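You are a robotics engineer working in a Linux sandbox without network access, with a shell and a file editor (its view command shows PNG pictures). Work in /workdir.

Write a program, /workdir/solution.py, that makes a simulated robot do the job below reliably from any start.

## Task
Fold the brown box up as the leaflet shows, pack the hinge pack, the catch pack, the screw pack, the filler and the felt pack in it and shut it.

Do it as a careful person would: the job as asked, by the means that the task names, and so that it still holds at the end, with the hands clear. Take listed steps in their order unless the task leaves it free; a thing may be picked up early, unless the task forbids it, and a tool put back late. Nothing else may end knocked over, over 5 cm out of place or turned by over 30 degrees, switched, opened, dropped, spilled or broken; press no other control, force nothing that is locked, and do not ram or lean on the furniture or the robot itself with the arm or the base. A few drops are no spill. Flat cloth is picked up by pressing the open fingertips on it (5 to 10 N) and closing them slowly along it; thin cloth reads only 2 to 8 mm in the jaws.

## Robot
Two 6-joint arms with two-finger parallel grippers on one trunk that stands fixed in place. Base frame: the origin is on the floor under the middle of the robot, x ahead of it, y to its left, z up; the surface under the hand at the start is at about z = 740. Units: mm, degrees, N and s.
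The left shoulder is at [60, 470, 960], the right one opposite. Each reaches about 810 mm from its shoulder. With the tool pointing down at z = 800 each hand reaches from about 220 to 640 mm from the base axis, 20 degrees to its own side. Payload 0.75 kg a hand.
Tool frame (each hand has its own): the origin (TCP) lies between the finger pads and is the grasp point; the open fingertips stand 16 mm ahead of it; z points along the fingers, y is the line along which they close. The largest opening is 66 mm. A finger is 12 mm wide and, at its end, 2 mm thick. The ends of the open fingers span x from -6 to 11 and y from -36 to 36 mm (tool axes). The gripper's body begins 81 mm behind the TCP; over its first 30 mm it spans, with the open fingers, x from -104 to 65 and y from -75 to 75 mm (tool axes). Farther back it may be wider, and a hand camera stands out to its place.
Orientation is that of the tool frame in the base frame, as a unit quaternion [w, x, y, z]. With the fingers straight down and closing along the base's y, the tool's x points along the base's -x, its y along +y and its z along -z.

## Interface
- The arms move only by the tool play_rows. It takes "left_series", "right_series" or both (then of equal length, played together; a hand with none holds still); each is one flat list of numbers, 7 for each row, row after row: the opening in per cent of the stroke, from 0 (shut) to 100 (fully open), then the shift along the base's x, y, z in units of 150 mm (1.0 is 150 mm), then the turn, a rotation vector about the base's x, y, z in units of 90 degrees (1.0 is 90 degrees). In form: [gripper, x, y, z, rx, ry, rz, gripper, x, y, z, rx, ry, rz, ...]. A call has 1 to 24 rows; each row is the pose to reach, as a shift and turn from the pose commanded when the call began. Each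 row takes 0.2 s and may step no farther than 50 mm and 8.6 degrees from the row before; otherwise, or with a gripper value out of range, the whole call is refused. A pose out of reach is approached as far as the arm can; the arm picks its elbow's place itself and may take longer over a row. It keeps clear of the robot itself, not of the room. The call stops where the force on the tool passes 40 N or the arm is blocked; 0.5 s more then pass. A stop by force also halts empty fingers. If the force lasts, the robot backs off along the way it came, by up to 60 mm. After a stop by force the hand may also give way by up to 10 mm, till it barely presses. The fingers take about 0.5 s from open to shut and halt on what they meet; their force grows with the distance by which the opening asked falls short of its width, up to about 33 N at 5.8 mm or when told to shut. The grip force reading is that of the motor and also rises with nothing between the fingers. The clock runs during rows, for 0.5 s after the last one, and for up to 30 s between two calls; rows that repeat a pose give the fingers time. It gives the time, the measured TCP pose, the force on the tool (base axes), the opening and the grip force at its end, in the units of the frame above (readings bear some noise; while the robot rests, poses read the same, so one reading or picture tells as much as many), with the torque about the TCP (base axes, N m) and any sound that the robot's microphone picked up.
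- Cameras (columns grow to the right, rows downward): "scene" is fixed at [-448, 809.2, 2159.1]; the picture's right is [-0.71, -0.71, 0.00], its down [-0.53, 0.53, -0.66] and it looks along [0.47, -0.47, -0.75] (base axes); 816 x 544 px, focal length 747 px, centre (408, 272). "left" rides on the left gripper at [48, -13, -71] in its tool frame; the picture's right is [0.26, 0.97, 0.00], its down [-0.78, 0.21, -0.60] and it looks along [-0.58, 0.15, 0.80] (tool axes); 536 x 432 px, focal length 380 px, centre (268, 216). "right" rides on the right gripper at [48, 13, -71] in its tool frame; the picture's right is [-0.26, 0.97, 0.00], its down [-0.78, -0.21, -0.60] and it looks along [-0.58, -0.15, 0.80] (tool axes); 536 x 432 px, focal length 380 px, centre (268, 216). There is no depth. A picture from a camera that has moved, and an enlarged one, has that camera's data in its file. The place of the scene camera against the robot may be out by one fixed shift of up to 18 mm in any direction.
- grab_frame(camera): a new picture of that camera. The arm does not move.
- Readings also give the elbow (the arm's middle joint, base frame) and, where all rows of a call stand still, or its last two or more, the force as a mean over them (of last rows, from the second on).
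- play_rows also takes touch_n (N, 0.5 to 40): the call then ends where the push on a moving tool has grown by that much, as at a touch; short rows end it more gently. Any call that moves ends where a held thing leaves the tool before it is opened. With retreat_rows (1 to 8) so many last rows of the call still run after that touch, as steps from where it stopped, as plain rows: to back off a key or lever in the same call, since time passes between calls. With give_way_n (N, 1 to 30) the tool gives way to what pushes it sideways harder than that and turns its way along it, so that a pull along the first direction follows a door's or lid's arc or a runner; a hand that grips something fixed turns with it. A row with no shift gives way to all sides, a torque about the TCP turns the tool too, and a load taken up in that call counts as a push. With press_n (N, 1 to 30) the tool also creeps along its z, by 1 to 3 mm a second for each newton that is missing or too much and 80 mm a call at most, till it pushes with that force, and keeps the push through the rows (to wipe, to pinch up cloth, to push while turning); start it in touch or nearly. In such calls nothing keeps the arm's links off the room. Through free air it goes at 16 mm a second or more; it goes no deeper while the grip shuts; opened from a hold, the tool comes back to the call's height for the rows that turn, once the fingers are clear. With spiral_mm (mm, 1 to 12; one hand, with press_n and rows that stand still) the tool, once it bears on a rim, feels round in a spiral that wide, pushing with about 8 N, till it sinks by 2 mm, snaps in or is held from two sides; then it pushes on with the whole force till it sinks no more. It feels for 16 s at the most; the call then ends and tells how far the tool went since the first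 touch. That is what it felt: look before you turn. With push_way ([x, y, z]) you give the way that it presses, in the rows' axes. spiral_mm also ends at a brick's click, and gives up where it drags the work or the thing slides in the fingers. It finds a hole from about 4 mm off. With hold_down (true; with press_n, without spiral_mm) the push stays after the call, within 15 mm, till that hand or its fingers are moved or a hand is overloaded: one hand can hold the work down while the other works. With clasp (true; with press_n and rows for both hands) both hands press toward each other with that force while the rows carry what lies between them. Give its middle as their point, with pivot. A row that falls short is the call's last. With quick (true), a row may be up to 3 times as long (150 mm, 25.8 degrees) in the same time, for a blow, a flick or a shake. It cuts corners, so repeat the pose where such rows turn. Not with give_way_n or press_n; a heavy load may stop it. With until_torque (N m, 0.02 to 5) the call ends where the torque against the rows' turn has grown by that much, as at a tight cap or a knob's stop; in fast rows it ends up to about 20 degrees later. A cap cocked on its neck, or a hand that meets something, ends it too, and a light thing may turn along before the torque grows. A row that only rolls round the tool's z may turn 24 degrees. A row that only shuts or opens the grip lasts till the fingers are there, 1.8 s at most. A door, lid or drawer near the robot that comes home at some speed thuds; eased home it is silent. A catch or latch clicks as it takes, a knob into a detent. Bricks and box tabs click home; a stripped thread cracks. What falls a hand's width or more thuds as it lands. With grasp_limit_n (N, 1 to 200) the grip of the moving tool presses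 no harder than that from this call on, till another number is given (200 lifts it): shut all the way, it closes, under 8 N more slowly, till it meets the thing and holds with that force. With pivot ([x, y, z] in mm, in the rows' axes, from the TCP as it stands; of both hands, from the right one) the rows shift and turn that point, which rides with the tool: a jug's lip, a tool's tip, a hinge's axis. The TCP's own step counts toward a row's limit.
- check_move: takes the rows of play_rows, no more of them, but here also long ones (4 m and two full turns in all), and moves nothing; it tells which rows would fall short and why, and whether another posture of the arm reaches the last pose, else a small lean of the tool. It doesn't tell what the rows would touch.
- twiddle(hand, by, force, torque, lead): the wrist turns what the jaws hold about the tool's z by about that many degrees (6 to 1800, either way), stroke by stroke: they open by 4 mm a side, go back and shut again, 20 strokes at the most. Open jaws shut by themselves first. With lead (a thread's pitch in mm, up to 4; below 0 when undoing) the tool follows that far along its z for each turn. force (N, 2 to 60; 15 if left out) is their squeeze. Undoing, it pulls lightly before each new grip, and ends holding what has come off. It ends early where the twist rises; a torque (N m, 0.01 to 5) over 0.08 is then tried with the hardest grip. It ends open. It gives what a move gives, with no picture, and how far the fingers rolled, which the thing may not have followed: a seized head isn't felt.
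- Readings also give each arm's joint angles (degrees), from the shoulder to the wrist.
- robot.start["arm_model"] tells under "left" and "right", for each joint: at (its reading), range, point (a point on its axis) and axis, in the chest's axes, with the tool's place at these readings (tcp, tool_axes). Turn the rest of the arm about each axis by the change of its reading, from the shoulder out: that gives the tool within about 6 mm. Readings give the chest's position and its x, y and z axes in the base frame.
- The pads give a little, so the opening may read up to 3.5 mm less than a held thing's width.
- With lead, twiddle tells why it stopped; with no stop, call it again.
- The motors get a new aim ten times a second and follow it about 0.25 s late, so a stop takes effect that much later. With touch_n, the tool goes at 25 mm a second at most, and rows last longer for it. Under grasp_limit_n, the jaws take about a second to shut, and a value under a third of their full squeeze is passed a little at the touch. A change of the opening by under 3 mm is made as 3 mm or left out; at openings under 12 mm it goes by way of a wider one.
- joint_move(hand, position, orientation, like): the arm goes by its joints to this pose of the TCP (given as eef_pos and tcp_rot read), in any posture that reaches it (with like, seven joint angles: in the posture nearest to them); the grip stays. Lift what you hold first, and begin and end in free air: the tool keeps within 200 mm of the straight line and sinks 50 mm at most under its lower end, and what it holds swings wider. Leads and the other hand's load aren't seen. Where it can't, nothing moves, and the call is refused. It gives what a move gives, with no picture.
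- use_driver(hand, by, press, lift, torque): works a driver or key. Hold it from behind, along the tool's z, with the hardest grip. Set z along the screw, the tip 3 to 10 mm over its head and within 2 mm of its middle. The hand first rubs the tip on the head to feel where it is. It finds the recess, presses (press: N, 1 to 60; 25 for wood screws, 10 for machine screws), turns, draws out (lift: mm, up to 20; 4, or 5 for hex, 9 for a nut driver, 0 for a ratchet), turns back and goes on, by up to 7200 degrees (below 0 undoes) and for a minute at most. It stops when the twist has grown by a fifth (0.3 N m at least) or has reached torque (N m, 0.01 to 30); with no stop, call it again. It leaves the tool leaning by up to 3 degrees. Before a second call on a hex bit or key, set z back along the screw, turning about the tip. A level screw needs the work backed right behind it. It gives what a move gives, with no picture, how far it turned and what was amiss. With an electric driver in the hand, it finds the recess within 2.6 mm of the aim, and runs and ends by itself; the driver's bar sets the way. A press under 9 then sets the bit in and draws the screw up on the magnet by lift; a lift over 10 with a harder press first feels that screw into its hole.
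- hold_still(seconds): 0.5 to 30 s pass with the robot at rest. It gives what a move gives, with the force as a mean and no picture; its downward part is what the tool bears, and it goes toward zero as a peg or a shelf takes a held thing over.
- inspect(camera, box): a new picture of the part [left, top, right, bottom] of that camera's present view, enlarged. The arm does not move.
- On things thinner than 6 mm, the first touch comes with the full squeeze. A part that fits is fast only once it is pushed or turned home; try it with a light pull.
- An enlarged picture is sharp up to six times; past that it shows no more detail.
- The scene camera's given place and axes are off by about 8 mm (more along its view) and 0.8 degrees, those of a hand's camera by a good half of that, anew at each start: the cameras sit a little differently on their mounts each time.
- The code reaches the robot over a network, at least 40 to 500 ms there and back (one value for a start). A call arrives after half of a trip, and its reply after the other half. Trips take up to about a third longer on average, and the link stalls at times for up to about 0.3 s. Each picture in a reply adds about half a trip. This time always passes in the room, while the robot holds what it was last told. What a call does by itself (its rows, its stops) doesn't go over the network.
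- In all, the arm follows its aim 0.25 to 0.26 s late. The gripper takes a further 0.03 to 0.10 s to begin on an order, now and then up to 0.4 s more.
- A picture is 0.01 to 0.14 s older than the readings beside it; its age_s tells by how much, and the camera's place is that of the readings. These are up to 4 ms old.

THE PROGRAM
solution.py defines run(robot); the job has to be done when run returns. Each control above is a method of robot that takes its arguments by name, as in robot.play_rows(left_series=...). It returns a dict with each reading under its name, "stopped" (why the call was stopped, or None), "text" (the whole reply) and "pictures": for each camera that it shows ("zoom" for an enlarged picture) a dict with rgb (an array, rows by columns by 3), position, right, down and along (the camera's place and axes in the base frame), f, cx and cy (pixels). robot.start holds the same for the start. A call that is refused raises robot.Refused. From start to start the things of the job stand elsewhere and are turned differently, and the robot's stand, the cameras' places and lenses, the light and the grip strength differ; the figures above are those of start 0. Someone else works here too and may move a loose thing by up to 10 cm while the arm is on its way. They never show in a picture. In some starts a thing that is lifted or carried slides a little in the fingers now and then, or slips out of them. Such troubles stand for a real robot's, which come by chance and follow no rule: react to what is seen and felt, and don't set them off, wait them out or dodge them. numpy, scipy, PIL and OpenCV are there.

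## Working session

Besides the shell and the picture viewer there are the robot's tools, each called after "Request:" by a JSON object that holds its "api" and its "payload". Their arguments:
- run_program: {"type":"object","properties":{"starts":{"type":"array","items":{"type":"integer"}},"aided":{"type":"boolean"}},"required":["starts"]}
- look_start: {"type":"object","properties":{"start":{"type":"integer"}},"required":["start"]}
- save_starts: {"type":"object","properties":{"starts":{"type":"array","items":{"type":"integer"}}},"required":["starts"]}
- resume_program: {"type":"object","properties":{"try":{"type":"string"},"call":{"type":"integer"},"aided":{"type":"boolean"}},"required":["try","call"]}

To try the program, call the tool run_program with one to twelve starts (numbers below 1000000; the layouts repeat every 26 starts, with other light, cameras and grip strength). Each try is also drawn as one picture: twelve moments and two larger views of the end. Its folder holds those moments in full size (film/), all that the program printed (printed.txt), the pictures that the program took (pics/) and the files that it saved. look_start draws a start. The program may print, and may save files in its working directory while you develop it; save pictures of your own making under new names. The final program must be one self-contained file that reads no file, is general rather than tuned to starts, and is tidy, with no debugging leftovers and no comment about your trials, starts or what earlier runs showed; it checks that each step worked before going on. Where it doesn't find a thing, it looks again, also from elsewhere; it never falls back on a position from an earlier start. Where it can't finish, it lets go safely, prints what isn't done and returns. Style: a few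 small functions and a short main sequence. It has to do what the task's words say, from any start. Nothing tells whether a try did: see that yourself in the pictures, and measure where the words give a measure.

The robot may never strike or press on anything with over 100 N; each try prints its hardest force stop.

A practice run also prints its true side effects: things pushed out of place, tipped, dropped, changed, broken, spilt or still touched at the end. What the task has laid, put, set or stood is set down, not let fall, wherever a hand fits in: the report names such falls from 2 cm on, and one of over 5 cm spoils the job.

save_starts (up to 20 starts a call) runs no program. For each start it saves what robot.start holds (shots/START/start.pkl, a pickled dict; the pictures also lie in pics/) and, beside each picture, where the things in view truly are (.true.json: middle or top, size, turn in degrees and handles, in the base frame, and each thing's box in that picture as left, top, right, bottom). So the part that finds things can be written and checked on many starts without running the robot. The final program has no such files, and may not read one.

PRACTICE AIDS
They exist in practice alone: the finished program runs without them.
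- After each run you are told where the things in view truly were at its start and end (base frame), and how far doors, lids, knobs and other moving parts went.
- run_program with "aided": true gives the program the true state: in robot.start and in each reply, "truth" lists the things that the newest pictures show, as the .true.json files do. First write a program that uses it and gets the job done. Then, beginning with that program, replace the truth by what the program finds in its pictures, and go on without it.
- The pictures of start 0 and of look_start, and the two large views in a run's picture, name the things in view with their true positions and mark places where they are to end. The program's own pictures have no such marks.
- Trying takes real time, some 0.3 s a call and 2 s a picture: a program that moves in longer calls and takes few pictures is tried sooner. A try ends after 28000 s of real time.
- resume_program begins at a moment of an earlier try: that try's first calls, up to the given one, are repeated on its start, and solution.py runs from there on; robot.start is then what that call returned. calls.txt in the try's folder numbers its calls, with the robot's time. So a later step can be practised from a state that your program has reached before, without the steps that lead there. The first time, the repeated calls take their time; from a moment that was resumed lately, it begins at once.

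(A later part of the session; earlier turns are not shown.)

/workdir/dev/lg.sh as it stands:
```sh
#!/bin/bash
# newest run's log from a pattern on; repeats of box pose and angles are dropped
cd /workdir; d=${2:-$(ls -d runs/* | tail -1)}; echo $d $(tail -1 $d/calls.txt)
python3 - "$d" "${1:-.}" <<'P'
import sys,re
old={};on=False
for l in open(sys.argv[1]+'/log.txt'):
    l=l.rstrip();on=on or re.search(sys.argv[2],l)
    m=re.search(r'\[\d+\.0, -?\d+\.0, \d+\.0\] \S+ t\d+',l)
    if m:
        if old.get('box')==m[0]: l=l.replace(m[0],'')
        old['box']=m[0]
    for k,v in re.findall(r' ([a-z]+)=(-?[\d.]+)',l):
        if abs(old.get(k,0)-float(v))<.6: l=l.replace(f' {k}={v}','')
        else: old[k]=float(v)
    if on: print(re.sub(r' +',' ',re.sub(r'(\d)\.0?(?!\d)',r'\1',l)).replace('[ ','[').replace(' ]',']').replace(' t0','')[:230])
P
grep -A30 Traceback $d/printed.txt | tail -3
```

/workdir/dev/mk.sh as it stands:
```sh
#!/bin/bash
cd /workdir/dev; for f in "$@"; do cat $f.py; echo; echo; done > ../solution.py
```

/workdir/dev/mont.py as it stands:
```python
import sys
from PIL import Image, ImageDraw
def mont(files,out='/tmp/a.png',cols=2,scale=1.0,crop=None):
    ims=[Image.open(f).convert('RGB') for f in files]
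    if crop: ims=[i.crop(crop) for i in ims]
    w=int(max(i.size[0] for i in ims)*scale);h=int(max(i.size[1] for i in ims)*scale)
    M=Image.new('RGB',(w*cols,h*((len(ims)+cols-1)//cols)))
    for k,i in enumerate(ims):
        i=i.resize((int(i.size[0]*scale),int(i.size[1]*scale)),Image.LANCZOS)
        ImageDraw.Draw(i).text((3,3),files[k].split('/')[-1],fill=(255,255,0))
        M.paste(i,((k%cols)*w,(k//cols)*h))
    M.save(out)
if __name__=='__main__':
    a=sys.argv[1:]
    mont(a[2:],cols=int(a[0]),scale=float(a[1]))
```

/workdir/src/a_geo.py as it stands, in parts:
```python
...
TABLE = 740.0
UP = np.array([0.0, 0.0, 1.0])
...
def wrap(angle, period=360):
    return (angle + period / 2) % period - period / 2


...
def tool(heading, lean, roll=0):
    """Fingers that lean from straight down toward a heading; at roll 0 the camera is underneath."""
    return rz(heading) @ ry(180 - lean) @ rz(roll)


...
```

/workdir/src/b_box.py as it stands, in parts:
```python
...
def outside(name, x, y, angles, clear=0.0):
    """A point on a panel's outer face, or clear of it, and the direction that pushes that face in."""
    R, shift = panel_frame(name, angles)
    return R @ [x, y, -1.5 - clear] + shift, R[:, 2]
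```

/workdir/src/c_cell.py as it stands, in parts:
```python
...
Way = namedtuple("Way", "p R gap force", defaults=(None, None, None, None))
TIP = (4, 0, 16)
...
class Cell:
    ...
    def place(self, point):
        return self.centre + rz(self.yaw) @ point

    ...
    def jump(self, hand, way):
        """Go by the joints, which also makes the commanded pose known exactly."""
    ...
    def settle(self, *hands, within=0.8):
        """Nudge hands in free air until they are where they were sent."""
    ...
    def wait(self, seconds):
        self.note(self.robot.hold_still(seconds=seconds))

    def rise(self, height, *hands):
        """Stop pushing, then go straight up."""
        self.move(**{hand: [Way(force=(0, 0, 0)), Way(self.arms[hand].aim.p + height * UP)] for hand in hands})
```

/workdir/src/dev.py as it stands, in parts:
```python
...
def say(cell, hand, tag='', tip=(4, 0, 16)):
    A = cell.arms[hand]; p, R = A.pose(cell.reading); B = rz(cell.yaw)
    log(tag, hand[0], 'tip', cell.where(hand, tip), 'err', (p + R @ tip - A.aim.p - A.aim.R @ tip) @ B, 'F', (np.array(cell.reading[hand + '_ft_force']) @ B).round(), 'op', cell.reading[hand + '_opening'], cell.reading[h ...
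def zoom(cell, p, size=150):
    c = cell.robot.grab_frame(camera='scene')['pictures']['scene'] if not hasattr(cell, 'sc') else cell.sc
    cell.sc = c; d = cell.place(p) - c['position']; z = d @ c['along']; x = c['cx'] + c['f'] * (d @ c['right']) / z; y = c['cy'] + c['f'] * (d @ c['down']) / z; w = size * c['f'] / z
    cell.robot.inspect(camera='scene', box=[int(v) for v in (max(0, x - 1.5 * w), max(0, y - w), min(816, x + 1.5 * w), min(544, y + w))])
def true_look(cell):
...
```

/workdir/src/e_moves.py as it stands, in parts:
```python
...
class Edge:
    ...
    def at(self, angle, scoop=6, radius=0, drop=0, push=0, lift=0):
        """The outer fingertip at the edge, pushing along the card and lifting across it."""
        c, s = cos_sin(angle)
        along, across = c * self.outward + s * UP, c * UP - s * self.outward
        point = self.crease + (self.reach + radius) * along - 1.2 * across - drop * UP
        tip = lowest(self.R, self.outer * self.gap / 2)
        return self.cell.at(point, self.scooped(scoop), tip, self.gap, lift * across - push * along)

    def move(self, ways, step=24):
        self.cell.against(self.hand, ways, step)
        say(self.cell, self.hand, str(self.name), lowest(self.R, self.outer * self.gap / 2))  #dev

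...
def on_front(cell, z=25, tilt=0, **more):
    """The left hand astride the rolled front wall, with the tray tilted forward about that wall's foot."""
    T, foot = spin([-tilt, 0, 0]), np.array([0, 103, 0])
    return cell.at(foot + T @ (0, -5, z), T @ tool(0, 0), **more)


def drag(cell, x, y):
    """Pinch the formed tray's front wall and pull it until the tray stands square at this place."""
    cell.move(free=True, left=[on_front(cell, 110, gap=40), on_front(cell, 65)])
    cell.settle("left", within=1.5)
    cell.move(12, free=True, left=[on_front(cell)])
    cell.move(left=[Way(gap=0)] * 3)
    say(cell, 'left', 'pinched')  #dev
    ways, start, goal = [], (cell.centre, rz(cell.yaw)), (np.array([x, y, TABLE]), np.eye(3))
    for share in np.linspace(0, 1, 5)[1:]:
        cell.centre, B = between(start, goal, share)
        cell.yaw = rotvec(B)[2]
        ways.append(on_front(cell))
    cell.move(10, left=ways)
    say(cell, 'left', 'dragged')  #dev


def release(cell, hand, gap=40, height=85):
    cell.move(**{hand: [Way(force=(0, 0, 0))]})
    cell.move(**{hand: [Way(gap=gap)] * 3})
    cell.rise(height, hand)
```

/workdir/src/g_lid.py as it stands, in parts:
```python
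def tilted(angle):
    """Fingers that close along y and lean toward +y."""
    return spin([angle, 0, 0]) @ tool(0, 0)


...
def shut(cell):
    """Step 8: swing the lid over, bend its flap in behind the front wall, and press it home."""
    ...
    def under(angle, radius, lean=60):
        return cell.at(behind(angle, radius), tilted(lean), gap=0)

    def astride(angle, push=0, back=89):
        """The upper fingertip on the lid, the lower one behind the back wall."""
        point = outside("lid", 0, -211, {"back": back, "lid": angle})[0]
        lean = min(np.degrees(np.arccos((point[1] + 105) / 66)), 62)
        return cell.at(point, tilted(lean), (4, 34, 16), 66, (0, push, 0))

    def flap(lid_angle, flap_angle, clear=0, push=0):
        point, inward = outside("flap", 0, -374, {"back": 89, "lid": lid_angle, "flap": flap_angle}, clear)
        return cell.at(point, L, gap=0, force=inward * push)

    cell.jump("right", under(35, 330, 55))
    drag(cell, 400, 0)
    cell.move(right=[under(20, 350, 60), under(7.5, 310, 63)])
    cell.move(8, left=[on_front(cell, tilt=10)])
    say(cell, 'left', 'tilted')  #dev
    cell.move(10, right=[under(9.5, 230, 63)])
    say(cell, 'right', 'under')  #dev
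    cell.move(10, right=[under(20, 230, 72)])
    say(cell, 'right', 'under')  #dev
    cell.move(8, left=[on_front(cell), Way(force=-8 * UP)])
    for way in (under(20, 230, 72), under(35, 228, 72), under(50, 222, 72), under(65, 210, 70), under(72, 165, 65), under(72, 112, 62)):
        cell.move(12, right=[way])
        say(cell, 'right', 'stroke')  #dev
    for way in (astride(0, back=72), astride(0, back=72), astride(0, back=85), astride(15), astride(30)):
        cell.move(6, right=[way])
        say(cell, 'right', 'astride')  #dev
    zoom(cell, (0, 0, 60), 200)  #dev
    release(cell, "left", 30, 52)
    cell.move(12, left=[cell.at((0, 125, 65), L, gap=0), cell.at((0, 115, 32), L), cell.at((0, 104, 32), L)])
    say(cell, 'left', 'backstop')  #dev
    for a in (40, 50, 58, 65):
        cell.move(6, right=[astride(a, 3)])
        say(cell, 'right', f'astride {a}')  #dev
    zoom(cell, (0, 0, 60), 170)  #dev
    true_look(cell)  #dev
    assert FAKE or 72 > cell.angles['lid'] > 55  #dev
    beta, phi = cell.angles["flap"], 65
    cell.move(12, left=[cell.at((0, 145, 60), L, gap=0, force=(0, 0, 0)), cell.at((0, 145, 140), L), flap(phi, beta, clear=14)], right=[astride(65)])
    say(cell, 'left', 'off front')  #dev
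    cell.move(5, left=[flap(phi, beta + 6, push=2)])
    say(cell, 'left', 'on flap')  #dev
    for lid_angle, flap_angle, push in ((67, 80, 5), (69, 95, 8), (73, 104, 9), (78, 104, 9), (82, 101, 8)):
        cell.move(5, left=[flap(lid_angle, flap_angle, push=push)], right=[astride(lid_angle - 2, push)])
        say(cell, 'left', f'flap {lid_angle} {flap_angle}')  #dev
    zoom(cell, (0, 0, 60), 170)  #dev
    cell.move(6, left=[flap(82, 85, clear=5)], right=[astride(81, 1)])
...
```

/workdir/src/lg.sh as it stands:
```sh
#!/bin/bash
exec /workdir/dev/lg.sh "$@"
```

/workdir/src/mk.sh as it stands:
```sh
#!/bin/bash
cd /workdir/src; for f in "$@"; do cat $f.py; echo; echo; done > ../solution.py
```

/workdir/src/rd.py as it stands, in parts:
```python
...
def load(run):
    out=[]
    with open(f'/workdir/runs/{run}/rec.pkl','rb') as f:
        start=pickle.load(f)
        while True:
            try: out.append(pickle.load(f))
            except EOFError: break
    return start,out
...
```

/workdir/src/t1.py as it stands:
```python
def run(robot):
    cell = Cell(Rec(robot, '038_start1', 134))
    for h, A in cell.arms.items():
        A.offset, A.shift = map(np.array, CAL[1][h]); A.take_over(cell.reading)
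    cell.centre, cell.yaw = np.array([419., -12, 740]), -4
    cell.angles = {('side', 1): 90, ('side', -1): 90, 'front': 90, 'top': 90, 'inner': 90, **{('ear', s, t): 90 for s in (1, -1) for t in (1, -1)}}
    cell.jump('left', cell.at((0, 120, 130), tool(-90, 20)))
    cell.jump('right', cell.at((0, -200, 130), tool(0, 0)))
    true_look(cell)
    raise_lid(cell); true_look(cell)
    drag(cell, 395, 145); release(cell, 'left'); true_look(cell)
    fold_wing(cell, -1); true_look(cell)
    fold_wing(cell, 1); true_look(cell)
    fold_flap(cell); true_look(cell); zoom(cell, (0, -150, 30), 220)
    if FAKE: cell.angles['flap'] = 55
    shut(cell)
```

Request:
{"api": "resume_program", "payload": {"try": "038_start1", "call": 328, "aided": true}}

```text
start 1: the program crashed; ended at 690 s after 35 calls; force stops 0; side effects: fit box front is still touched; fit box inner is still touched; picture: runs/041_start1/film.png
truly, at the start (base frame, mm): brown box middle [407.0, 13.0, 741.0], turned 170.0 degrees; hinge pack middle [354.0, 287.0, 750.0], turned 129.0 degrees; brown box inside top [407.0, 12.0, 743.0], turned 170.0 degrees; catch pack middle [364.0, -473.0, 750.0], turned -135.0 degrees; screw pack middle [477.0, 304.0, 750.0], turned -156.0 degrees; filler middle [455.0, -459.0, 750.0], turned 169.0 degrees; felt pack middle [325.0, -393.0, 749.0], turned 177.0 degrees; brown box lid middle [361.0, -234.0, 741.0], turned to 0.0 degrees (shut 90.0, open 0.0); brown box right side middle [281.0, 37.0, 741.0], turned to 0.0 degrees (shut 90.0, open 0.0); brown box right lid wing middle [245.0, -216.0, 741.0], turned to 0.0 degrees (shut 90.0, open 0.0); brown box right front ear middle [304.0, 162.0, 741.0], turned to -0.0 degrees (shut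 90.0, open 0.0); brown box back wall middle [384.0, -113.0, 741.0], turned to -0.0 degrees (shut 90.0, open 0.0); brown box lid flap middle [340.0, -350.0, 741.0], turned to 0.0 degrees (shut 90.0, open 0.0); brown box left lid wing middle [477.0, -259.0, 741.0], turned to 0.0 degrees (shut 90.0, open 0.0); brown box right back ear middle [258.0, -89.0, 741.0], turned to 0.0 degrees (shut 90.0, open 0.0); brown box front wall middle [430.0, 139.0, 741.0], turned to -0.0 degrees (shut 90.0, open 0.0)
truly, at the end (base frame, mm): brown box middle [403.0, 24.0, 834.0], turned 180.0 degrees; hinge pack middle [354.0, 293.0, 750.0], turned 130.0 degrees; brown box inside top [403.0, 24.0, 836.0], turned 180.0 degrees; catch pack middle [356.0, -458.0, 750.0], turned -114.0 degrees; screw pack middle [477.0, 304.0, 750.0], turned -156.0 degrees; filler middle [455.0, -459.0, 750.0], turned 169.0 degrees; felt pack middle [311.0, -424.0, 749.0], turned 180.0 degrees; brown box wall top middle [403.0, 126.0, 788.0], turned to 81.7 degrees (shut 90.0, open 0.0); brown box inner wall middle [403.0, 104.0, 775.0], turned to 98.8 degrees (shut 90.0, open 0.0); brown box front wall middle [403.0, 107.0, 769.0], turned to 89.6 degrees (shut 90.0, open 0.0); brown box right front ear middle [331.0, 106.0, 771.0], turned to 89.6 degrees (shut 90.0, open 0.0); brown box back wall middle [402.0, -31.0, 940.0], turned to 49.9 degrees (shut 90.0, open 0.0); brown box left side middle [505.0, 45.0, 850.0], turned to 89.0 degrees (shut 90.0, open 0.0); brown box right side middle [301.0, 46.0, 850.0], turned to 89.1 degrees (shut 90.0, open 0.0); brown box left back ear middle [475.0, -14.0, 929.0], turned to 88.7 degrees (shut 90.0, open 0.0); brown box right back ear middle [330.0,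 -14.0, 929.0], turned to 86.5 degrees (shut 90.0, open 0.0)
truly, parts that move: brown box lid turns from 90 (shut) to 0 (open) degrees: 0 at the start, -1.9 to 27.7 on the way, 27.7 at the end; brown box right side turns from 90 (shut) to 0 (open) degrees: 0 at the start, 0 to 89.2 on the way, 89.1 at the end; brown box right lid wing turns from 90 (shut) to 0 (open) degrees: 0 at the start, 0 to 98.2 on the way, 98.2 at the end; brown box right front ear turns from 90 (shut) to 0 (open) degrees: -0 at the start, -0 to 89.8 on the way, 89.6 at the end; brown box back wall turns from 90 (shut) to 0 (open) degrees: -0 at the start, -0 to 90.5 on the way, 49.9 at the end; brown box lid flap turns from 90 (shut) to 0 (open) degrees: 0 at the start, 0 to 58.7 on the way, 58.4 at the end; brown box left lid wing turns from 90 (shut) to 0 (open) degrees: 0 at the start, 0 to 101.9 on the way, 101.7 at the end; brown box right back ear turns from 90 (shut) to 0 (open) degrees: 0 at the start, 0 to 90.1 on the way, 86.5 at the end
Traceback (most recent call last):
  File "solution.py", line 654, in run
    shut(cell)
    ~~~~^^^^^^
  File "solution.py", line 614, in shut
    assert FAKE or 72 > cell.angles['lid'] > 55  #dev
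           ^^^^^^^^^^^^^^^^^^^^^^^^^^^^^^^^^^^^
AssertionError
```

```bash
cd /workdir; dev/lg.sh RESUMED | cut -c1-190; d=$(ls -d runs/* | tail -1); python3 dev/mont.py 2 0.7 $(ls $d/pics/*zoom.png | tail -4)
```

```text
runs/041_start1 363 690.0 s grab_frame
RESUMED
pinched l tip [-1.7 98.6 23.8] err [-1.7 0.6 -1.2] F [-2 -0 7] op 8.4 32.6 [403, 143, 741] 179 iw=95.7
dragged l tip [1.1 97.2 26.4] err [1.1 -0.8 1.4] F [-3 4 1] op 8.4 32.8 [404, -1, 743] -180 t1 l=-1.3
tilted l tip [0.3 103.7 24.6] err [0.3 1.3 -0.9] F [4 -3 -2] op 8.4 32.8 [403, 3, 757] -180 t9 bw=25
under r tip [1.4 -329 41.1] err [1.4 -0.7 1.6] F [3 -1 -2] op 0 25.8 bw=26.3
under r tip [0.4 -319.2 81.7] err [0.4 -1.5 1.6] F [3 -0 -2] op 0 25.5 [403, 3, 758] -180 t9 bw=31.2
stroke r tip [0.2 -319.5 82.7] err [0.2 -1.8 2.5] F [2 -0 -2] op 0 26 [404, 0, 741] -180 fw=90.3 l=1 bw=22
stroke r tip [-0.3 -290.3 133] err [-0.3 -2 0.7] F [3 0 -2] op 0 25.1 l=2.7 bw=34
stroke r tip [0.3 -246.1 171] err [0.3 -1.9 -0.6] F [-1 -2 -2] op 0 25.5 l=4.5 bw=46.9
stroke r tip [1.2 -192.9 192.9] err [1.2 -2.7 1.1] F [-0 -1 -1] op 0 25.9 l=6.7 bw=60.1
stroke r tip [1.2 -154.8 158] err [1.2 -2.3 -0.5] F [-4 -2 -0] op 0 25.8 [404, 0, 742] -180 bw=66.9
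stroke r tip [1.2 -138.7 107.4] err [1.2 -2.6 -0.6] F [-3 -3 2] op 0 25.4 [404, 0, 741] -180 bw=67.9
astride r tip [0.5 -154.8 74.9] err [0.5 -2 -0.3] F [1 -2 1] op 65.7 0.1 l=5.4 rbe=88
astride r tip [0.4 -155.1 74.6] err [0.4 -2.4 -0.6] F [1 0 2] op 65.9 0.1 
astride r tip [0.3 -131 78.4] err [0.3 -2.5 -2] F [-2 -4 1] op 65.7 0.1 [404, 0, 742] -180 bw=80.9 rbe=89 lbe=88.9
astride r tip [1.9 -110 79.1] err [1.9 -3.8 -0.6] F [-2 -5 2] op 65.7 0.1 [404, 0, 741] -180 bw=90.5 l=8.5 lbe=90 rbe=90
astride r tip [2.8 -95.9 75.2] err [2.8 -3.5 0.6] F [-2 -4 3] op 65.9 0 l=23.6
backstop l tip [0.6 105.5 32] err [0.6 1.5 -0] F [-2 2 1] op 8.4 33.4 [402, 25, 833] 180 t52 wt=81.5 iw=98.9 fw=89.6 bw=49.9 lbe=88.7 rbe=86.5
astride 40 r tip [-1.6 -87.7 72.3] err [-1.6 -0.6 1.1] F [-1 -0 -2] op 65.9 0 [402, 24, 833] 180 t53
astride 50 r tip [-0.6 -83.6 69.1] err [-0.6 -0 1.6] F [-0 -0 -2] op 65.9 0 [403, 24, 833] 180 t53
astride 58 r tip [-0.3 -81.3 65.3] err [-0.3 -0.1 1.5] F [0 -1 -1] op 65.9 0 
astride 65 r tip [0.3 -80.2 61.4] err [0.3 -0.7 1.3] F [-3 -3 1] op 65.9 0.1 [403, 24, 834] 180 t53
look [402.6 24.4 740] -0.3 
    assert FAKE or 72 > cell.angles['lid'] > 55  #dev
           ^^^^^^^^^^^^^^^^^^^^^^^^^^^^^^^^^^^^
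AssertionError
```

```bash
cd /workdir; python3 - <<'E'
import json,numpy as np
for n in range(20):
    T={t['name']:t for t in json.load(open(f'shots/{n}/pics/000_scene.true.json'))['things']}
    b=T['brown box'];s=f"{n:2d} box {b['centre'][:2]} {b['yaw']:.0f} | "
    for k in ('hinge pack','catch pack','screw pack','filler','felt pack'):
        if k not in T: s+=k[:3]+' -- ';continue
        c=np.array(T[k]['centre']);sh=np.array([60,470*np.sign(c[1])]);d=c[:2]-sh
        rel=(T[k]['yaw']-np.degrees(np.arctan2(d[1],d[0]))+90)%180-90
        s+=f"{k[:3]} {c[0]:.0f},{c[1]:.0f} r{np.hypot(*d):.0f} a{rel:.0f}  "
    print(s)
print(json.dumps([t for t in json.load(open('shots/1/pics/000_scene.true.json'))['things'] if 'pack' in t['name'] or 'filler' in t['name']]))
E
```

```text
 0 box [432.0, -39.0] 22 | hin 407,461 r347 a34  cat 476,-358 r431 a-72  scr 516,342 r474 a47  fil 407,-471 r347 a-64  fel 344,-310 r326 a-5  
 1 box [407.0, 13.0] 170 | hin 354,287 r346 a-19  cat 364,-473 r304 a46  scr 477,304 r449 a46  fil 455,-459 r395 a-13  fel 325,-393 r276 a-19  
 2 box [468.0, 38.0] 156 | hin 289,433 r232 a17  cat 321,-406 r269 a-85  scr 565,418 r508 a17  fil 578,-290 r548 a26  fel 665,-335 r620 a14  
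 3 box [443.0, 4.0] -163 | hin 336,322 r313 a9  cat 391,-407 r337 a-89  scr 468,445 r409 a77  fil 684,-392 r629 a-3  fel 316,-300 r307 a-52  
 4 box [494.0, 23.0] 178 | hin 683,285 r650 a3  cat 459,-490 r400 a90  scr 434,388 r383 a27  fil 365,-443 r306 a79  fel 325,-356 r288 a12  
 5 box [412.0, 92.0] 176 | hin 317,453 r258 a-7  cat 334,-372 r291 a-76  scr 498,401 r443 a8  fil 540,-317 r504 a32  fel 433,-365 r387 a-61  
 6 box [421.0, -54.0] 171 | hin 365,342 r331 a23  cat 410,-580 r367 a-64  scr 376,232 r396 a-71  fil 609,-388 r555 a-67  fel 676,-508 r617 a-30  
 7 box [386.0, 116.0] 174 | hin 409,421 r352 a5  cat 625,-321 r584 a-24  scr 538,436 r479 a37  fil 660,-407 r603 a-54  fel 304,-437 r246 a50  
 8 box [468.0, 31.0] 160 | hin 496,341 r455 a29  cat 675,-322 r633 a81  scr 625,399 r569 a39  fil 511,-556 r459 a-57  fel 432,-441 r373 a-60  
 9 box [398.0, 173.0] -171 | hin 340,488 r281 a35  cat 657,-233 r642 a-23  scr 578,439 r519 a80  fil 637,-309 r599 a83  fel 285,-221 r336 a5  
10 box [443.0, -11.0] 165 | hin 679,360 r629 a54  cat 614,-418 r556 a-16  scr 381,484 r321 a76  fil 470,-471 r410 a3  fel 320,-451 r261 a52  
11 box [449.0, -15.0] -163 | hin 421,401 r368 a-40  cat 377,-456 r317 a88  scr 326,285 r324 a79  fil 724,-305 r684 a34  fel 313,-398 r263 a67  
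12 box [363.0, -31.0] 175 | hin 290,309 r281 a-89  cat 458,-492 r399 a67  scr 575,332 r533 a64  fil 549,-555 r496 a3  fel 540,-446 r481 a-9  
13 box [448.0, 103.0] 159 | hin 311,301 r303 a44  cat 409,-501 r350 a61  scr 483,411 r427 a72  fil 679,-486 r619 a-38  fel 513,-368 r464 a13  
14 box [422.0, 117.0] 158 | hin 359,513 r302 a85  cat 286,-439 r228 a64  scr 617,378 r565 a19  fil 639,-210 r635 a-46  fel 714,-359 r663 a20  
15 box [371.0, -41.0] -166 | hin 379,341 r344 a53  cat 308,-512 r252 a-75  scr 515,399 r461 a-44  fil 550,-522 r493 a-8  fel 603,-418 r545 a80  
16 box [412.0, 122.0] 154 | hin 374,448 r315 a-11  cat 313,-476 r253 a64  scr 553,426 r495 a40  fil 540,-244 r531 a71  fel 447,-285 r429 a-54  
17 box [394.0, 137.0] 157 | hin 303,470 r243 a-22  cat 523,-217 r528 a73  scr 487,424 r429 a-14  fil 494,-407 r439 a-82  fel 410,-426 r353 a-29  
18 box [457.0, 59.0] 161 | hin 641,410 r584 a-49  cat 391,-502 r333 a-21  scr 359,337 r327 a-48  fil 579,-371 r528 a78  fel 709,-395 r653 a45  
19 box [424.0, 56.0] 161 | hin 296,300 r291 a86  cat 715,-393 r660 a75  scr 528,461 r468 a-43  fil 605,-447 r545 a-78  fel 408,-520 r352 a73  
[{"name": "hinge pack", "centre": [354.0, 287.0, 750.0], "size": [78.0, 46.0, 20.0], "yaw": 129.0, "tilt": 0, "foot_top_z": [740.0, 760.0], "box": [229, 391, 279, 442]}, {"name": "catch pack", "centre": [364.0, -473.0, 750.0], "size": [70.0, 44.0, 20.0], "yaw": -135.0, "tilt": 0, "foot_top_z": [740.0, 760.0], "box": [599, 241, 640, 271]}, {"name": "screw pack", "centre": [477.0, 304.0, 750.0], "size": [60.0, 40.0, 20.0], "yaw": -156.0, "tilt": 0, "foot_top_z": [740.0, 760.0]}, {"name": "filler", "centre": [455.0, -459.0, 750.0], "size": [50.0, 50.0, 20.0], "yaw": 169.0, "tilt": 0, "foot_top_z": [740.0, 760.0], "box": [573, 217, 599, 241]}, {"name":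 "felt pack", "centre": [325.0, -393.0, 749.0], "size": [56.0, 36.0, 18.0], "yaw": 177.0, "tilt": 0, "foot_top_z": [740.0, 758.0], "box": [582, 268, 615, 300]}]
```

```bash
cd /workdir/src; cat > h_packs.py <<'E'
# ---------------------------------------------------------------- the things to pack

def grip(centre, R, height=0, gap=None):
    """The fingertips beside a thing, or this high over that place."""
    return Way(np.array([*centre[:2], TABLE + 6 + height]) - R @ TIP, R, gap, np.zeros(3))


def carry(cell, hand, name, centre, R, goal, goal_R, height):
    """Pick a thing up and set it down elsewhere; tell whether it stayed in the fingers."""
    width = PACKS[name].size[1]
    held = lambda: abs(cell.reading[hand + "_opening"] - width + 2) < 5
    cell.move(free=True, **{hand: [grip(centre, R, 70, 66), grip(centre, R, 24)]})
    cell.settle(hand, within=1.5)
    cell.move(10, free=True, **{hand: [grip(centre, R)]})
    cell.move(limit=15, **{hand: [Way(gap=0)] * 4})
    say(cell, hand, 'grip ' + name)  #dev
    for ways in ([grip(centre, R, height)], [grip(goal, goal_R, height)], [grip(goal, goal_R, 24)]):
        if held():
            cell.move(free=True, **{hand: ways})
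    if held():
        cell.settle(hand, within=1.5)
        cell.move(8, **{hand: [grip(goal, goal_R, -1.5)]})
    say(cell, hand, 'set ' + name)  #dev
    arrived = held()
    cell.move(limit=200, **{hand: [Way(gap=width + 8)] * 3})
    cell.rise(95, hand)
    return arrived


def pack(cell, name):
    centre, yaw = find_pack(cell, name)
    hand = "left" if centre[1] > 0 else "right"
    x, y, heading = PACKS[name].spot
    goal, R = cell.place((x, y * np.sign(centre[1]), 0)), tool(cell.yaw + heading, 0)
    carry(cell, hand, name, centre, tool(wrap(yaw, 180), 0), goal, R, 72)
E
cat >> b_box.py <<'E'


Pack = namedtuple("Pack", "size spot")
PACKS = {
    "hinge pack": Pack((78, 46, 20), (40, 42, 0)),
    "catch pack": Pack((70, 44, 20), (43, 44, 0)),
    "screw pack": Pack((60, 40, 20), (-45, 46, 0)),
    "filler": Pack((50, 50, 20), (-45, 55, 90)),
    "felt pack": Pack((56, 36, 18), (-48, 5, 0)),
}
E
cat >> dev.py <<'E'
def find_pack(cell, name):
    T = {'hinge pack': ([354, 293], 130), 'catch pack': ([365, -474], -135), 'screw pack': ([477, 304], -156), 'filler': ([455, -459], 60), 'felt pack': ([326, -435], 179)}
    return np.array(T[name][0], float), T[name][1]
E
python3 - <<'E'
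s=open('g_lid.py').read()
s=s.replace('''    cell.jump("right", under(35, 330, 55))
    drag(cell, 400, 0)
    cell.move(right=[under(20, 350, 60), under(7.5, 310, 63)])
''','''    pinch_front(cell)
    cell.jump("right", under(35, 330, 55))
    cell.move(right=[under(20, 350, 60), under(7.5, 310, 63)])
''')
s=s.replace('''    cell.move(8, left=[on_front(cell), Way(force=-8 * UP)])
''','''    cell.move(8, left=[on_front(cell)])
    release(cell, "left", 30, 52)
    cell.move(12, left=[cell.at((0, 130, 75), L), cell.at((0, 118, 46), L, gap=0), cell.at((0, 104, 46), L)])
    say(cell, 'left', 'backstop')  #dev
''')
a=s.index('    release(cell, "left", 30, 52)\n    cell.move(12, left=[cell.at((0, 125, 65)')
b=s.index('    for a in (40, 50, 58, 65):')
s=s[:a]+s[b:]
s=s.replace("left=[cell.at((0, 145, 60), L, gap=0, force=(0, 0, 0)), cell.at((0, 145, 140), L)","left=[cell.at((0, 145, 46), L), cell.at((0, 145, 140), L)")
open('g_lid.py','w').write(s)
s=open('e_moves.py').read()
s=s.replace('''def drag(cell, x, y):
    """Pinch the formed tray's front wall and pull it until the tray stands square at this place."""
''','''def pinch_front(cell):
''').replace('''    say(cell, 'left', 'pinched')  #dev
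''','''    say(cell, 'left', 'pinched')  #dev


def drag(cell, x, y):
    """Pull the formed tray by its front wall until it stands square at this place."""
    pinch_front(cell)
''')
open('e_moves.py','w').write(s)
t=open('t1.py').read()
t=t.replace("    shut(cell)","""    cell.move(right=[cell.at((0, -400, 200), tool(0, 0))])
    drag(cell, 400, 0); release(cell, 'left'); true_look(cell)
    for name in PACKS:
        cell.move(left=[cell.at((0, 300, 150), tool(0, 0))], right=[cell.at((0, -400, 150), tool(0, 0))])
        pack(cell, name)
    cell.move(right=[cell.at((0, -400, 150), tool(0, 0))])
    true_look(cell); zoom(cell, (0, 0, 30), 150)
    shut(cell)""")
open('t1.py','w').write(t)
E
./mk.sh a_geo b_box dev c_cell e_moves g_lid h_packs t1; python3 fake.py 1 2>&1 | tail -8
```

```text
35 raise_lid:554 {'l cam top': 7, 'l cam inner': 5}
36 raise_lid:554 {'l cam top': 7, 'l cam inner': 5}
37 raise_lid:554 {'l cam top': 7, 'l cam inner': 5}
38 raise_lid:556 {'l cam top': 7, 'l cam inner': 5}
47 raise_lid:567/rise:411 {'l cam top': 7, 'l cam inner': 5}
131 fold_flap:585/bend_over:476 {'hands': 3}
133 fold_flap:585/bend_over:480 {'hands': 3}
fake ok 427.09999999999997 228
```

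```bash
cd /workdir/src; sed -i 's/grip(centre, R, 70, 66)/grip(centre, R, 70, min(66, width + 18))/' h_packs.py; sed -i 's/for name in PACKS:/for name in ("hinge pack", "felt pack", "catch pack", "screw pack", "filler"):/' t1.py; ./mk.sh a_geo b_box dev c_cell e_moves g_lid h_packs t1
```

```text
(no output)
```

Request:
{"api": "resume_program", "payload": {"try": "038_start1", "call": 328, "aided": true}}

```text
start 1: the program ran to its end; ended at 858 s after 131 calls; force stops 0; side effects: fit box lid is still touched; picture: runs/042_start1/film.png
truly, at the start (base frame, mm): brown box middle [407.0, 13.0, 741.0], turned 170.0 degrees; hinge pack middle [354.0, 287.0, 750.0], turned 129.0 degrees; brown box inside top [407.0, 12.0, 743.0], turned 170.0 degrees; catch pack middle [364.0, -473.0, 750.0], turned -135.0 degrees; screw pack middle [477.0, 304.0, 750.0], turned -156.0 degrees; filler middle [455.0, -459.0, 750.0], turned 169.0 degrees; felt pack middle [325.0, -393.0, 749.0], turned 177.0 degrees; brown box lid middle [361.0, -234.0, 741.0], turned to 0.0 degrees (shut 90.0, open 0.0); brown box right side middle [281.0, 37.0, 741.0], turned to 0.0 degrees (shut 90.0, open 0.0); brown box right lid wing middle [245.0, -216.0, 741.0], turned to 0.0 degrees (shut 90.0, open 0.0); brown box right front ear middle [304.0, 162.0, 741.0], turned to -0.0 degrees (shut 90.0, open 0.0); brown box back wall middle [384.0, -113.0, 741.0], turned to -0.0 degrees (shut 90.0, open 0.0); brown box lid flap middle [340.0, -350.0, 741.0], turned to 0.0 degrees (shut 90.0, open 0.0); brown box left lid wing middle [477.0, -259.0, 741.0], turned to 0.0 degrees (shut 90.0, open 0.0); brown box right back ear middle [258.0, -89.0, 741.0], turned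 to 0.0 degrees (shut 90.0, open 0.0); brown box front wall middle [430.0, 139.0, 741.0], turned to -0.0 degrees (shut 90.0, open 0.0)
truly, at the end (base frame, mm): brown box middle [410.0, 2.0, 741.0], turned 179.0 degrees; hinge pack middle [453.0, 45.0, 753.0], turned 180.0 degrees; brown box inside top [410.0, 0.0, 743.0], turned 179.0 degrees; catch pack middle [453.0, -44.0, 753.0], turned 179.0 degrees; screw pack middle [364.0, 49.0, 753.0], turned 179.0 degrees; filler middle [364.0, -51.0, 753.0], turned -162.0 degrees; felt pack middle [362.0, -4.0, 752.0], turned -180.0 degrees; brown box lid flap middle [409.0, -54.0, 973.0], turned to 67.9 degrees (shut 90.0, open 0.0); brown box lid middle [409.0, -103.0, 878.0], turned to 50.7 degrees (shut 90.0, open 0.0); brown box left lid wing middle [502.0, -83.0, 876.0], turned to 101.3 degrees (shut 90.0, open 0.0); brown box right lid wing middle [315.0, -81.0, 876.0], turned to 97.8 degrees (shut 90.0, open 0.0); brown box wall top middle [411.0, 100.0, 795.0], turned to 80.8 degrees (shut 90.0, open 0.0); brown box inner wall middle [411.0, 96.0, 770.0], turned to 98.3 degrees (shut 90.0, open 0.0); brown box front wall middle [411.0, 103.0, 768.0], turned to 89.5 degrees (shut 90.0, open 0.0); brown box back wall middle [409.0, -115.0, 763.0], turned to 55.4 degrees (shut 90.0, open 0.0); brown box left back ear middle [481.0, -98.0, 769.0], turned to 88.1 degrees (shut 90.0, open 0.0)
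truly, parts that move: brown box lid turns from 90 (shut) to 0 (open) degrees: 0 at the start, -1.9 to 79.3 on the way, 50.7 at the end; brown box right side turns from 90 (shut) to 0 (open) degrees: 0 at the start, 0 to 89.2 on the way, 89.2 at the end; brown box right lid wing turns from 90 (shut) to 0 (open) degrees: 0 at the start, 0 to 98.2 on the way, 97.8 at the end; brown box right front ear turns from 90 (shut) to 0 (open) degrees: -0 at the start, -0 to 90 on the way, 89.6 at the end; brown box back wall turns from 90 (shut) to 0 (open) degrees: -0 at the start, -0 to 90.5 on the way, 55.4 at the end; brown box lid flap turns from 90 (shut) to 0 (open) degrees: 0 at the start, 0 to 114.9 on the way, 67.9 at the end; brown box left lid wing turns from 90 (shut) to 0 (open) degrees: 0 at the start, 0 to 101.9 on the way, 101.3 at the end; brown box right back ear turns from 90 (shut) to 0 (open) degrees: 0 at the start, 0 to 90.1 on the way, 87 at the end
```

```bash
cd /workdir; dev/lg.sh RESUMED | cut -c1-190; d=$(ls -d runs/* | tail -1); python3 dev/mont.py 3 0.6 $(ls $d/pics/*zoom.png | tail -5)
```

```text
runs/042_start1 459 858.2 s inspect
RESUMED
pinched l tip [-1.7 98.1 24.7] err [-1.7 0.1 -0.3] F [-0 0 1] op 8.4 33.1 [402, 143, 742] 179 iw=96
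dragged l tip [1.5 97.8 27.2] err [1.5 -0.2 2.2] F [-3 3 -0] op 8.4 32.7 [403, -1, 743] 180 t1
look [402.7 -1.4 740] -0.2 [403, -1, 741] 180 wt=83.3 l=-1.6 bw=2.1
grip hinge pack l tip [-53 295.1 4.3] err [-3.3 0.9 -1.7] F [-1 -0 2] op 45.8 13.2 
set hinge pack l tip [40.2 42.9 7] err [0.2 0.9 2.5] F [1 0 4] op 45.6 12.8 bw=1.3
grip felt pack r tip [-77 -434.8 4.7] err [-2 -0.8 -1.3] F [-1 -0 2] op 35.1 10.2 
set felt pack r tip [-48.6 -6 6.9] err [-0.6 -1 2.4] F [-1 -3 7] op 34.9 15.9 
grip catch pack r tip [-36.5 -473.6 4.9] err [-0.7 -0.8 -1.1] F [1 0 1] op 43.5 12.7 
set catch pack r tip [42.6 -43.7 7.4] err [-0.4 0.3 2.9] F [-1 -2 8] op 43.5 12.7 
grip screw pack l tip [73.7 306.5 3.6] err [0.6 0.9 -2.4] F [-2 1 2] op 39.3 12.8 bw=2.1
set screw pack l tip [-45.4 45.6 8] err [-0.4 -0.4 3.5] F [-2 3 7] op 39.3 12.7 bw=1.4
grip filler r tip [51.2 -458.4 4.1] err [-2.9 -1 -1.9] F [-1 -1 2] op 48.3 12.5 
set filler r tip [-45 -55 6] err [0 0 1.5] F [1 1 0] op 48.3 12.4 
look [402.7 -0.7 740] -0.2 
pinched l tip [0.9 97.9 25.6] err [0.9 -0.1 0.6] F [2 -3 11] op 8.4 33.2 iw=96.9
tilted l tip [-0 103.3 25.9] err [-0 0.8 0.4] F [3 -4 -3] op 8.4 33.2 [402, 2, 755] 180 t7 bw=22.2
under r tip [4.5 -332 43.7] err [4.5 -3.6 4.3] F [3 -3 -2] op 0 23.5 [403, 4, 753] 180 t7 iw=98.7 wt=81.8 bw=20.9
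under r tip [3.2 -319.1 82.8] err [3.2 -1.5 2.7] F [4 -1 -3] op 0 23.2 [403, 4, 753] 180 t6 bw=28.6
backstop l tip [1.9 106.1 46.3] err [1.9 2.1 0.3] F [-3 3 2] op 0 23.5 [405, 1, 741] 180 wt=80.8 l=0.9 bw=22
stroke r tip [2.1 -319.3 84.7] err [2.1 -1.6 4.5] F [2 1 -3] op 0 23.1 
stroke r tip [2.6 -289.4 135.5] err [2.6 -1.2 3.2] F [4 -1 -3] op 0 23.2 l=2.6 bw=34
stroke r tip [1.1 -245.7 174.6] err [1.1 -1.5 3.1] F [0 -1 -2] op 0 23.4 l=4.6 bw=46.9
stroke r tip [0.5 -191.1 195.2] err [0.5 -0.8 3.4] F [-1 -1 -3] op 0 23 [405, 0, 741] 180 l=6.7 bw=60.1
stroke r tip [0.4 -153.6 159.4] err [0.4 -1.1 1] F [-2 -3 2] op 0 22.6 bw=67.2
stroke r tip [0.6 -137.4 108.4] err [0.6 -1.3 0.3] F [-3 -2 1] op 0 22.8 bw=68.1
astride r tip [2.4 -152.1 76.5] err [2.4 0.6 1.3] F [1 1 1] op 65.9 0 l=5.6 bw=69.1 rbe=88.1
astride r tip [2.2 -152.4 76.2] err [2.2 0.4 1] F [1 -1 2] op 65.9 0 
astride r tip [0.6 -129.7 80.6] err [0.6 -1.2 0.1] F [-3 -3 2] op 65.9 0 bw=80.8 lbe=88.9 rbe=89
astride r tip [1.2 -108.6 80.5] err [1.2 -2.4 0.9] F [-3 -4 2] op 65.9 0.1 bw=90.5 l=8.4 lbe=90 rbe=90
astride r tip [2.5 -95 76.7] err [2.5 -2.6 2.1] F [-2 -5 3] op 65.9 0.1 l=22.3
astride 40 r tip [2.2 -89.2 73.5] err [2.2 -2.1 2.3] F [0 -4 -2] op 65.5 0 [405, 0, 741] 179 l=32.5
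astride 50 r tip [2.3 -85.2 71.4] err [2.3 -1.6 3.9] F [0 -4 -2] op 65.7 0.1 [405, 1, 741] 179 l=42
astride 58 r tip [2.2 -82.3 69.1] err [2.2 -1.1 5.2] F [0 -3 -0] op 65.7 0.1 l=49.4
astride 65 r tip [2.4 -79.1 64.6] err [2.4 0.4 4.5] F [-1 -4 3] op 65.9 0 l=58.2
look [405 0.7 740] -0.6 l=58.9
off front l tip [2.1 102.4 139.4] err [2.1 0.8 1.1] F [-3 2 1] op 0 23.5 l=61.3
on flap l tip [1.9 93.9 124.6] err [1.9 1.2 0.4] F [-3 3 2] op 0 23.3 lf=71.2 l=62.1
flap 67 80 l tip [1.6 90.8 112.7] err [1.6 0.8 0.4] F [-2 4 2] op 0 23.2 lf=79 bw=87.2 l=67.8
flap 69 95 l tip [1.4 85.6 104] err [1.4 -0.2 1.6] F [-3 4 3] op 0 23.3 lf=94.5
flap 73 104 l tip [1.9 83.6 91.2] err [1.9 -1 2.9] F [-3 4 2] op 0 23.4 lf=104.3 bw=88.8 l=69
flap 78 104 l tip [2.5 83.8 75.8] err [2.5 -3.1 4] F [0 2 1] op 0 23.3 lf=108.3 bw=90.5 l=70
flap 82 101 l tip [1.1 86.6 62] err [1.1 -2.4 3.4] F [-1 2 1] op 0 23.3 lf=104.4 l=73.4
let go l tip [0.2 103 60.6] err [0.2 1.9 -0.3] F [3 -0 -4] op 0 23.5 lf=80.3 bw=89.5 l=75.7
over l tip [6.3 79.8 101.4] err [6.3 9.8 -8.6] F [-0 7 -6] op 0 22.9 [411, 6, 741] 179 lf=110.8 bw=90.5 l=60.3
home l tip [3.8 75.3 53.7] err [3.8 3.3 -1.3] F [-5 6 8] op 0 23.5 [410, 2, 741] 179 lf=114.9 fw=90.5 bw=86.7 l=79 llw=101.3
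off l tip [0.9 90.9 110.6] err [0.9 0.9 0.6] F [3 -2 -2] op 0 23.6 l=54.8 fw=89.5 bw=66.4 rbe=87.9 lf=68
end l tip [0.1 92.3 111.3] err [0.1 2.3 1.3] F [2 -1 -2] op 0 23.3 
```

```bash
cd /workdir/src; python3 - <<'E'
s=open('g_lid.py').read()
a=s.index('    def flap(lid_angle');b=s.index('    pinch_front(cell)\n    cell.jump("right", under(35')
s=s[:a]+'''    def corner(lid, lean, gap=45, down=0, push=0, back=43):
        """The left hand astride the flap's crease: one fingertip on the lid, the other in front of the flap."""
        point = outside("lid", 0, back - 347.8, {"back": 89, "lid": lid})[0]
        return cell.at(point, tilted(-lean), (4, -gap / 2 - 1, 16), gap, (0, -push, -down))

'''+s[b:]
a=s.index("    beta, phi = cell.angles")
s=s[:a]+'''    cell.move(12, free=True, left=[cell.at((0, 150, 46), L), cell.at((0, 150, 180), tilted(-25), gap=45), corner(48, 0, back=12)])
    say(cell, 'left', 'over', (4, -23.5, 16))  #dev
    cell.move(6, left=[corner(66, 0, down=1, back=30)])
    say(cell, 'left', 'on lid', (4, -23.5, 16))  #dev
    for lid, lean, back, push in ((67, 5, 35, 3), (68, 8, 40, 5), (69, 11, 45, 7), (75, 16, 45, 7), (82, 22, 44, 7)):
        cell.move(4, left=[corner(lid, lean, 45, 2, push, back)], right=[astride(65, push)])
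        say(cell, 'left', f'flap {lid}', (4, -23.5, 16))  #dev
    zoom(cell, (0, 0, 60), 170)  #dev
    cell.move(6, left=[corner(82, 12, 45, 2), corner(82, 5, 66, 2), corner(82, 5, 66, 2)], right=[astride(65, 1)])
    say(cell, 'left', 'let go', (4, -34, 16))  #dev
    cell.move(5, left=[corner(91, 5, 66, 5)])
    cell.wait(10)
    say(cell, 'left', 'home', (4, -34, 16))  #dev
    cell.move(8, right=[Way(force=(0, 0, 0)), cell.at((0, -110, 100), tilted(30))])
    cell.rise(60, "left")
    say(cell, 'left', 'off')  #dev
    cell.rise(100, "left", "right")
    for i in range(3):  #dev
        cell.wait(20); true_look(cell)  #dev
    zoom(cell, (0, 0, 60), 170)  #dev
'''
open('g_lid.py','w').write(s)
E
grep -n "inspect\|grab" ../runs/042_start1/calls.txt | tail -8; ./mk.sh a_geo b_box dev c_cell e_moves g_lid h_packs t1; python3 fake.py 1 2>&1 | tail -5
```

```text
340:340 656.2 s grab_frame
408:408 772.1 s grab_frame
409:409 772.3 s inspect
437:437 814.2 s inspect
442:442 818.6 s inspect
443:443 818.8 s grab_frame
451:451 830.8 s inspect
459:459 858.2 s inspect
38 raise_lid:556 {'l cam top': 7, 'l cam inner': 5}
47 raise_lid:567/rise:411 {'l cam top': 7, 'l cam inner': 5}
131 fold_flap:585/bend_over:476 {'hands': 3}
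133 fold_flap:585/bend_over:480 {'hands': 3}
fake ok 484.2 231
```

```bash
cd /workdir/src; sed -i "s/'038_start1', 134/'042_start1', 249/" t1.py; ./mk.sh a_geo b_box dev c_cell e_moves g_lid h_packs t1
```

```text
(no output)
```

Request:
{"api": "resume_program", "payload": {"try": "042_start1", "call": 443, "aided": true}}

```text
start 1: the program ran to its end; ended at 923 s after 22 calls; force stops 0; side effects: none; picture: runs/043_start1/film.png
truly, at the start (base frame, mm): brown box middle [407.0, 13.0, 741.0], turned 170.0 degrees; hinge pack middle [354.0, 287.0, 750.0], turned 129.0 degrees; brown box inside top [407.0, 12.0, 743.0], turned 170.0 degrees; catch pack middle [364.0, -473.0, 750.0], turned -135.0 degrees; screw pack middle [477.0, 304.0, 750.0], turned -156.0 degrees; filler middle [455.0, -459.0, 750.0], turned 169.0 degrees; felt pack middle [325.0, -393.0, 749.0], turned 177.0 degrees; brown box lid middle [361.0, -234.0, 741.0], turned to 0.0 degrees (shut 90.0, open 0.0); brown box right side middle [281.0, 37.0, 741.0], turned to 0.0 degrees (shut 90.0, open 0.0); brown box right lid wing middle [245.0, -216.0, 741.0], turned to 0.0 degrees (shut 90.0, open 0.0); brown box right front ear middle [304.0, 162.0, 741.0], turned to -0.0 degrees (shut 90.0, open 0.0); brown box back wall middle [384.0, -113.0, 741.0], turned to -0.0 degrees (shut 90.0, open 0.0); brown box lid flap middle [340.0, -350.0, 741.0], turned to 0.0 degrees (shut 90.0, open 0.0); brown box left lid wing middle [477.0, -259.0, 741.0], turned to 0.0 degrees (shut 90.0, open 0.0); brown box right back ear middle [258.0, -89.0, 741.0], turned to 0.0 degrees (shut 90.0, open 0.0); brown box front wall middle [430.0, 139.0, 741.0], turned to -0.0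 degrees (shut 90.0, open 0.0)
truly, at the end (base frame, mm): brown box middle [406.0, 1.0, 741.0], turned 179.0 degrees; catch pack middle [449.0, -44.0, 753.0], turned 179.0 degrees; filler middle [360.0, -51.0, 753.0], turned -162.0 degrees; felt pack middle [358.0, -5.0, 752.0], turned -180.0 degrees; brown box wall top middle [407.0, 100.0, 795.0], turned to 82.0 degrees (shut 90.0, open 0.0); brown box back wall middle [404.0, -101.0, 768.0], turned to 87.8 degrees (shut 90.0, open 0.0); brown box lid middle [406.0, -6.0, 791.0], turned to 94.2 degrees (shut 90.0, open 0.0); brown box inner wall middle [407.0, 97.0, 769.0], turned to 98.3 degrees (shut 90.0, open 0.0); brown box front wall middle [407.0, 103.0, 768.0], turned to 89.6 degrees (shut 90.0, open 0.0); brown box lid flap middle [407.0, 92.0, 766.0], turned to 84.3 degrees (shut 90.0, open 0.0); brown box right front ear middle [334.0, 101.0, 768.0], turned to 89.6 degrees (shut 90.0, open 0.0); brown box left lid wing middle [499.0, -4.0, 770.0], turned to 101.1 degrees (shut 90.0, open 0.0); brown box left side middle [507.0, 0.0, 768.0], turned to 89.6 degrees (shut 90.0, open 0.0); brown box right lid wing middle [311.0, -2.0, 770.0], turned to 97.8 degrees (shut 90.0, open 0.0); brown box right side middle [304.0, 3.0, 768.0], turned to 89.6 degrees (shut 90.0, open 0.0); leaflet middle [770.0, 34.0, 873.0], turned -78.0 degrees
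truly, parts that move: brown box lid turns from 90 (shut) to 0 (open) degrees: 0 at the start, -1.9 to 94.2 on the way, 94.2 at the end; brown box right side turns from 90 (shut) to 0 (open) degrees: 0 at the start, 0 to 89.6 on the way, 89.6 at the end; brown box right lid wing turns from 90 (shut) to 0 (open) degrees: 0 at the start, 0 to 98.2 on the way, 97.8 at the end; brown box right front ear turns from 90 (shut) to 0 (open) degrees: -0 at the start, -0 to 89.6 on the way, 89.6 at the end; brown box back wall turns from 90 (shut) to 0 (open) degrees: -0 at the start, -0 to 90.5 on the way, 87.8 at the end; brown box lid flap turns from 90 (shut) to 0 (open) degrees: 0 at the start, 0 to 103.1 on the way, 84.3 at the end; brown box left lid wing turns from 90 (shut) to 0 (open) degrees: 0 at the start, 0 to 101.9 on the way, 101.1 at the end; brown box right back ear turns from 90 (shut) to 0 (open) degrees: 0 at the start, 0 to 90.1 on the way, 89.5 at the end
```

```bash
cd /workdir; dev/lg.sh 'RESUMED|DIFF' | cut -c1-190; d=$(ls -d runs/* | tail -1); python3 dev/mont.py 2 0.7 $(ls $d/pics/*zoom.png | tail -2)
```

```text
runs/043_start1 465 922.8 s inspect
RESUMED
look [405 0.7 740] -0.6 l=58.9
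over l tip [2.9 30.2 181.6] err [2.9 1.1 2.3] F [-4 4 -1] op 44.9 0 l=60.4
on lid l tip [2.2 45.5 131.1] err [2.2 0.7 6.2] F [3 -2 0] op 45.1 0 lf=59.4 l=63.2
flap 67 l tip [1.8 41.9 123.1] err [1.8 0.4 2.8] F [5 -3 2] op 45.4 1.1 lf=69.8 bw=86.1 l=70.1
flap 68 l tip [1.8 37.9 120.3] err [1.8 -0.1 4.5] F [3 -1 0] op 45.6 1.5 lf=85 l=71
flap 69 l tip [2 33.6 116] err [2 -0.8 4.5] F [4 -1 1] op 45.6 2 lf=100.8 l=72.6
flap 75 l tip [2 38.5 101.1] err [2 -1.1 4.2] F [2 1 0] op 45.6 1.6 lf=103.1 l=77.6
flap 82 l tip [1.4 43.5 83.2] err [1.4 -1.2 3.8] F [2 2 1] op 45.6 1.5 bw=86.9 l=83.6 llw=101.1
let go l tip [-0.2 43.5 79.6] err [-0.2 -2.2 0] F [-3 2 2] op 65.9 0 [406, 1, 741] 179 lf=91.5 l=84.4
home l tip [-1.8 47.6 51.9] err [-1.8 -0.2 -4.2] F [-1 -1 10] op 65.9 0 wt=82 lf=84.3 bw=87.8 l=94.2
off l tip [4.6 81.4 119.7] err [4.6 -0.2 6.6] F [0 -0 -2] op 65.9 0.1 
look [405.6 1.4 740] -0.8 
look [405.6 1.4 740] -0.8 
look [405.6 1.4 740] -0.8 
```

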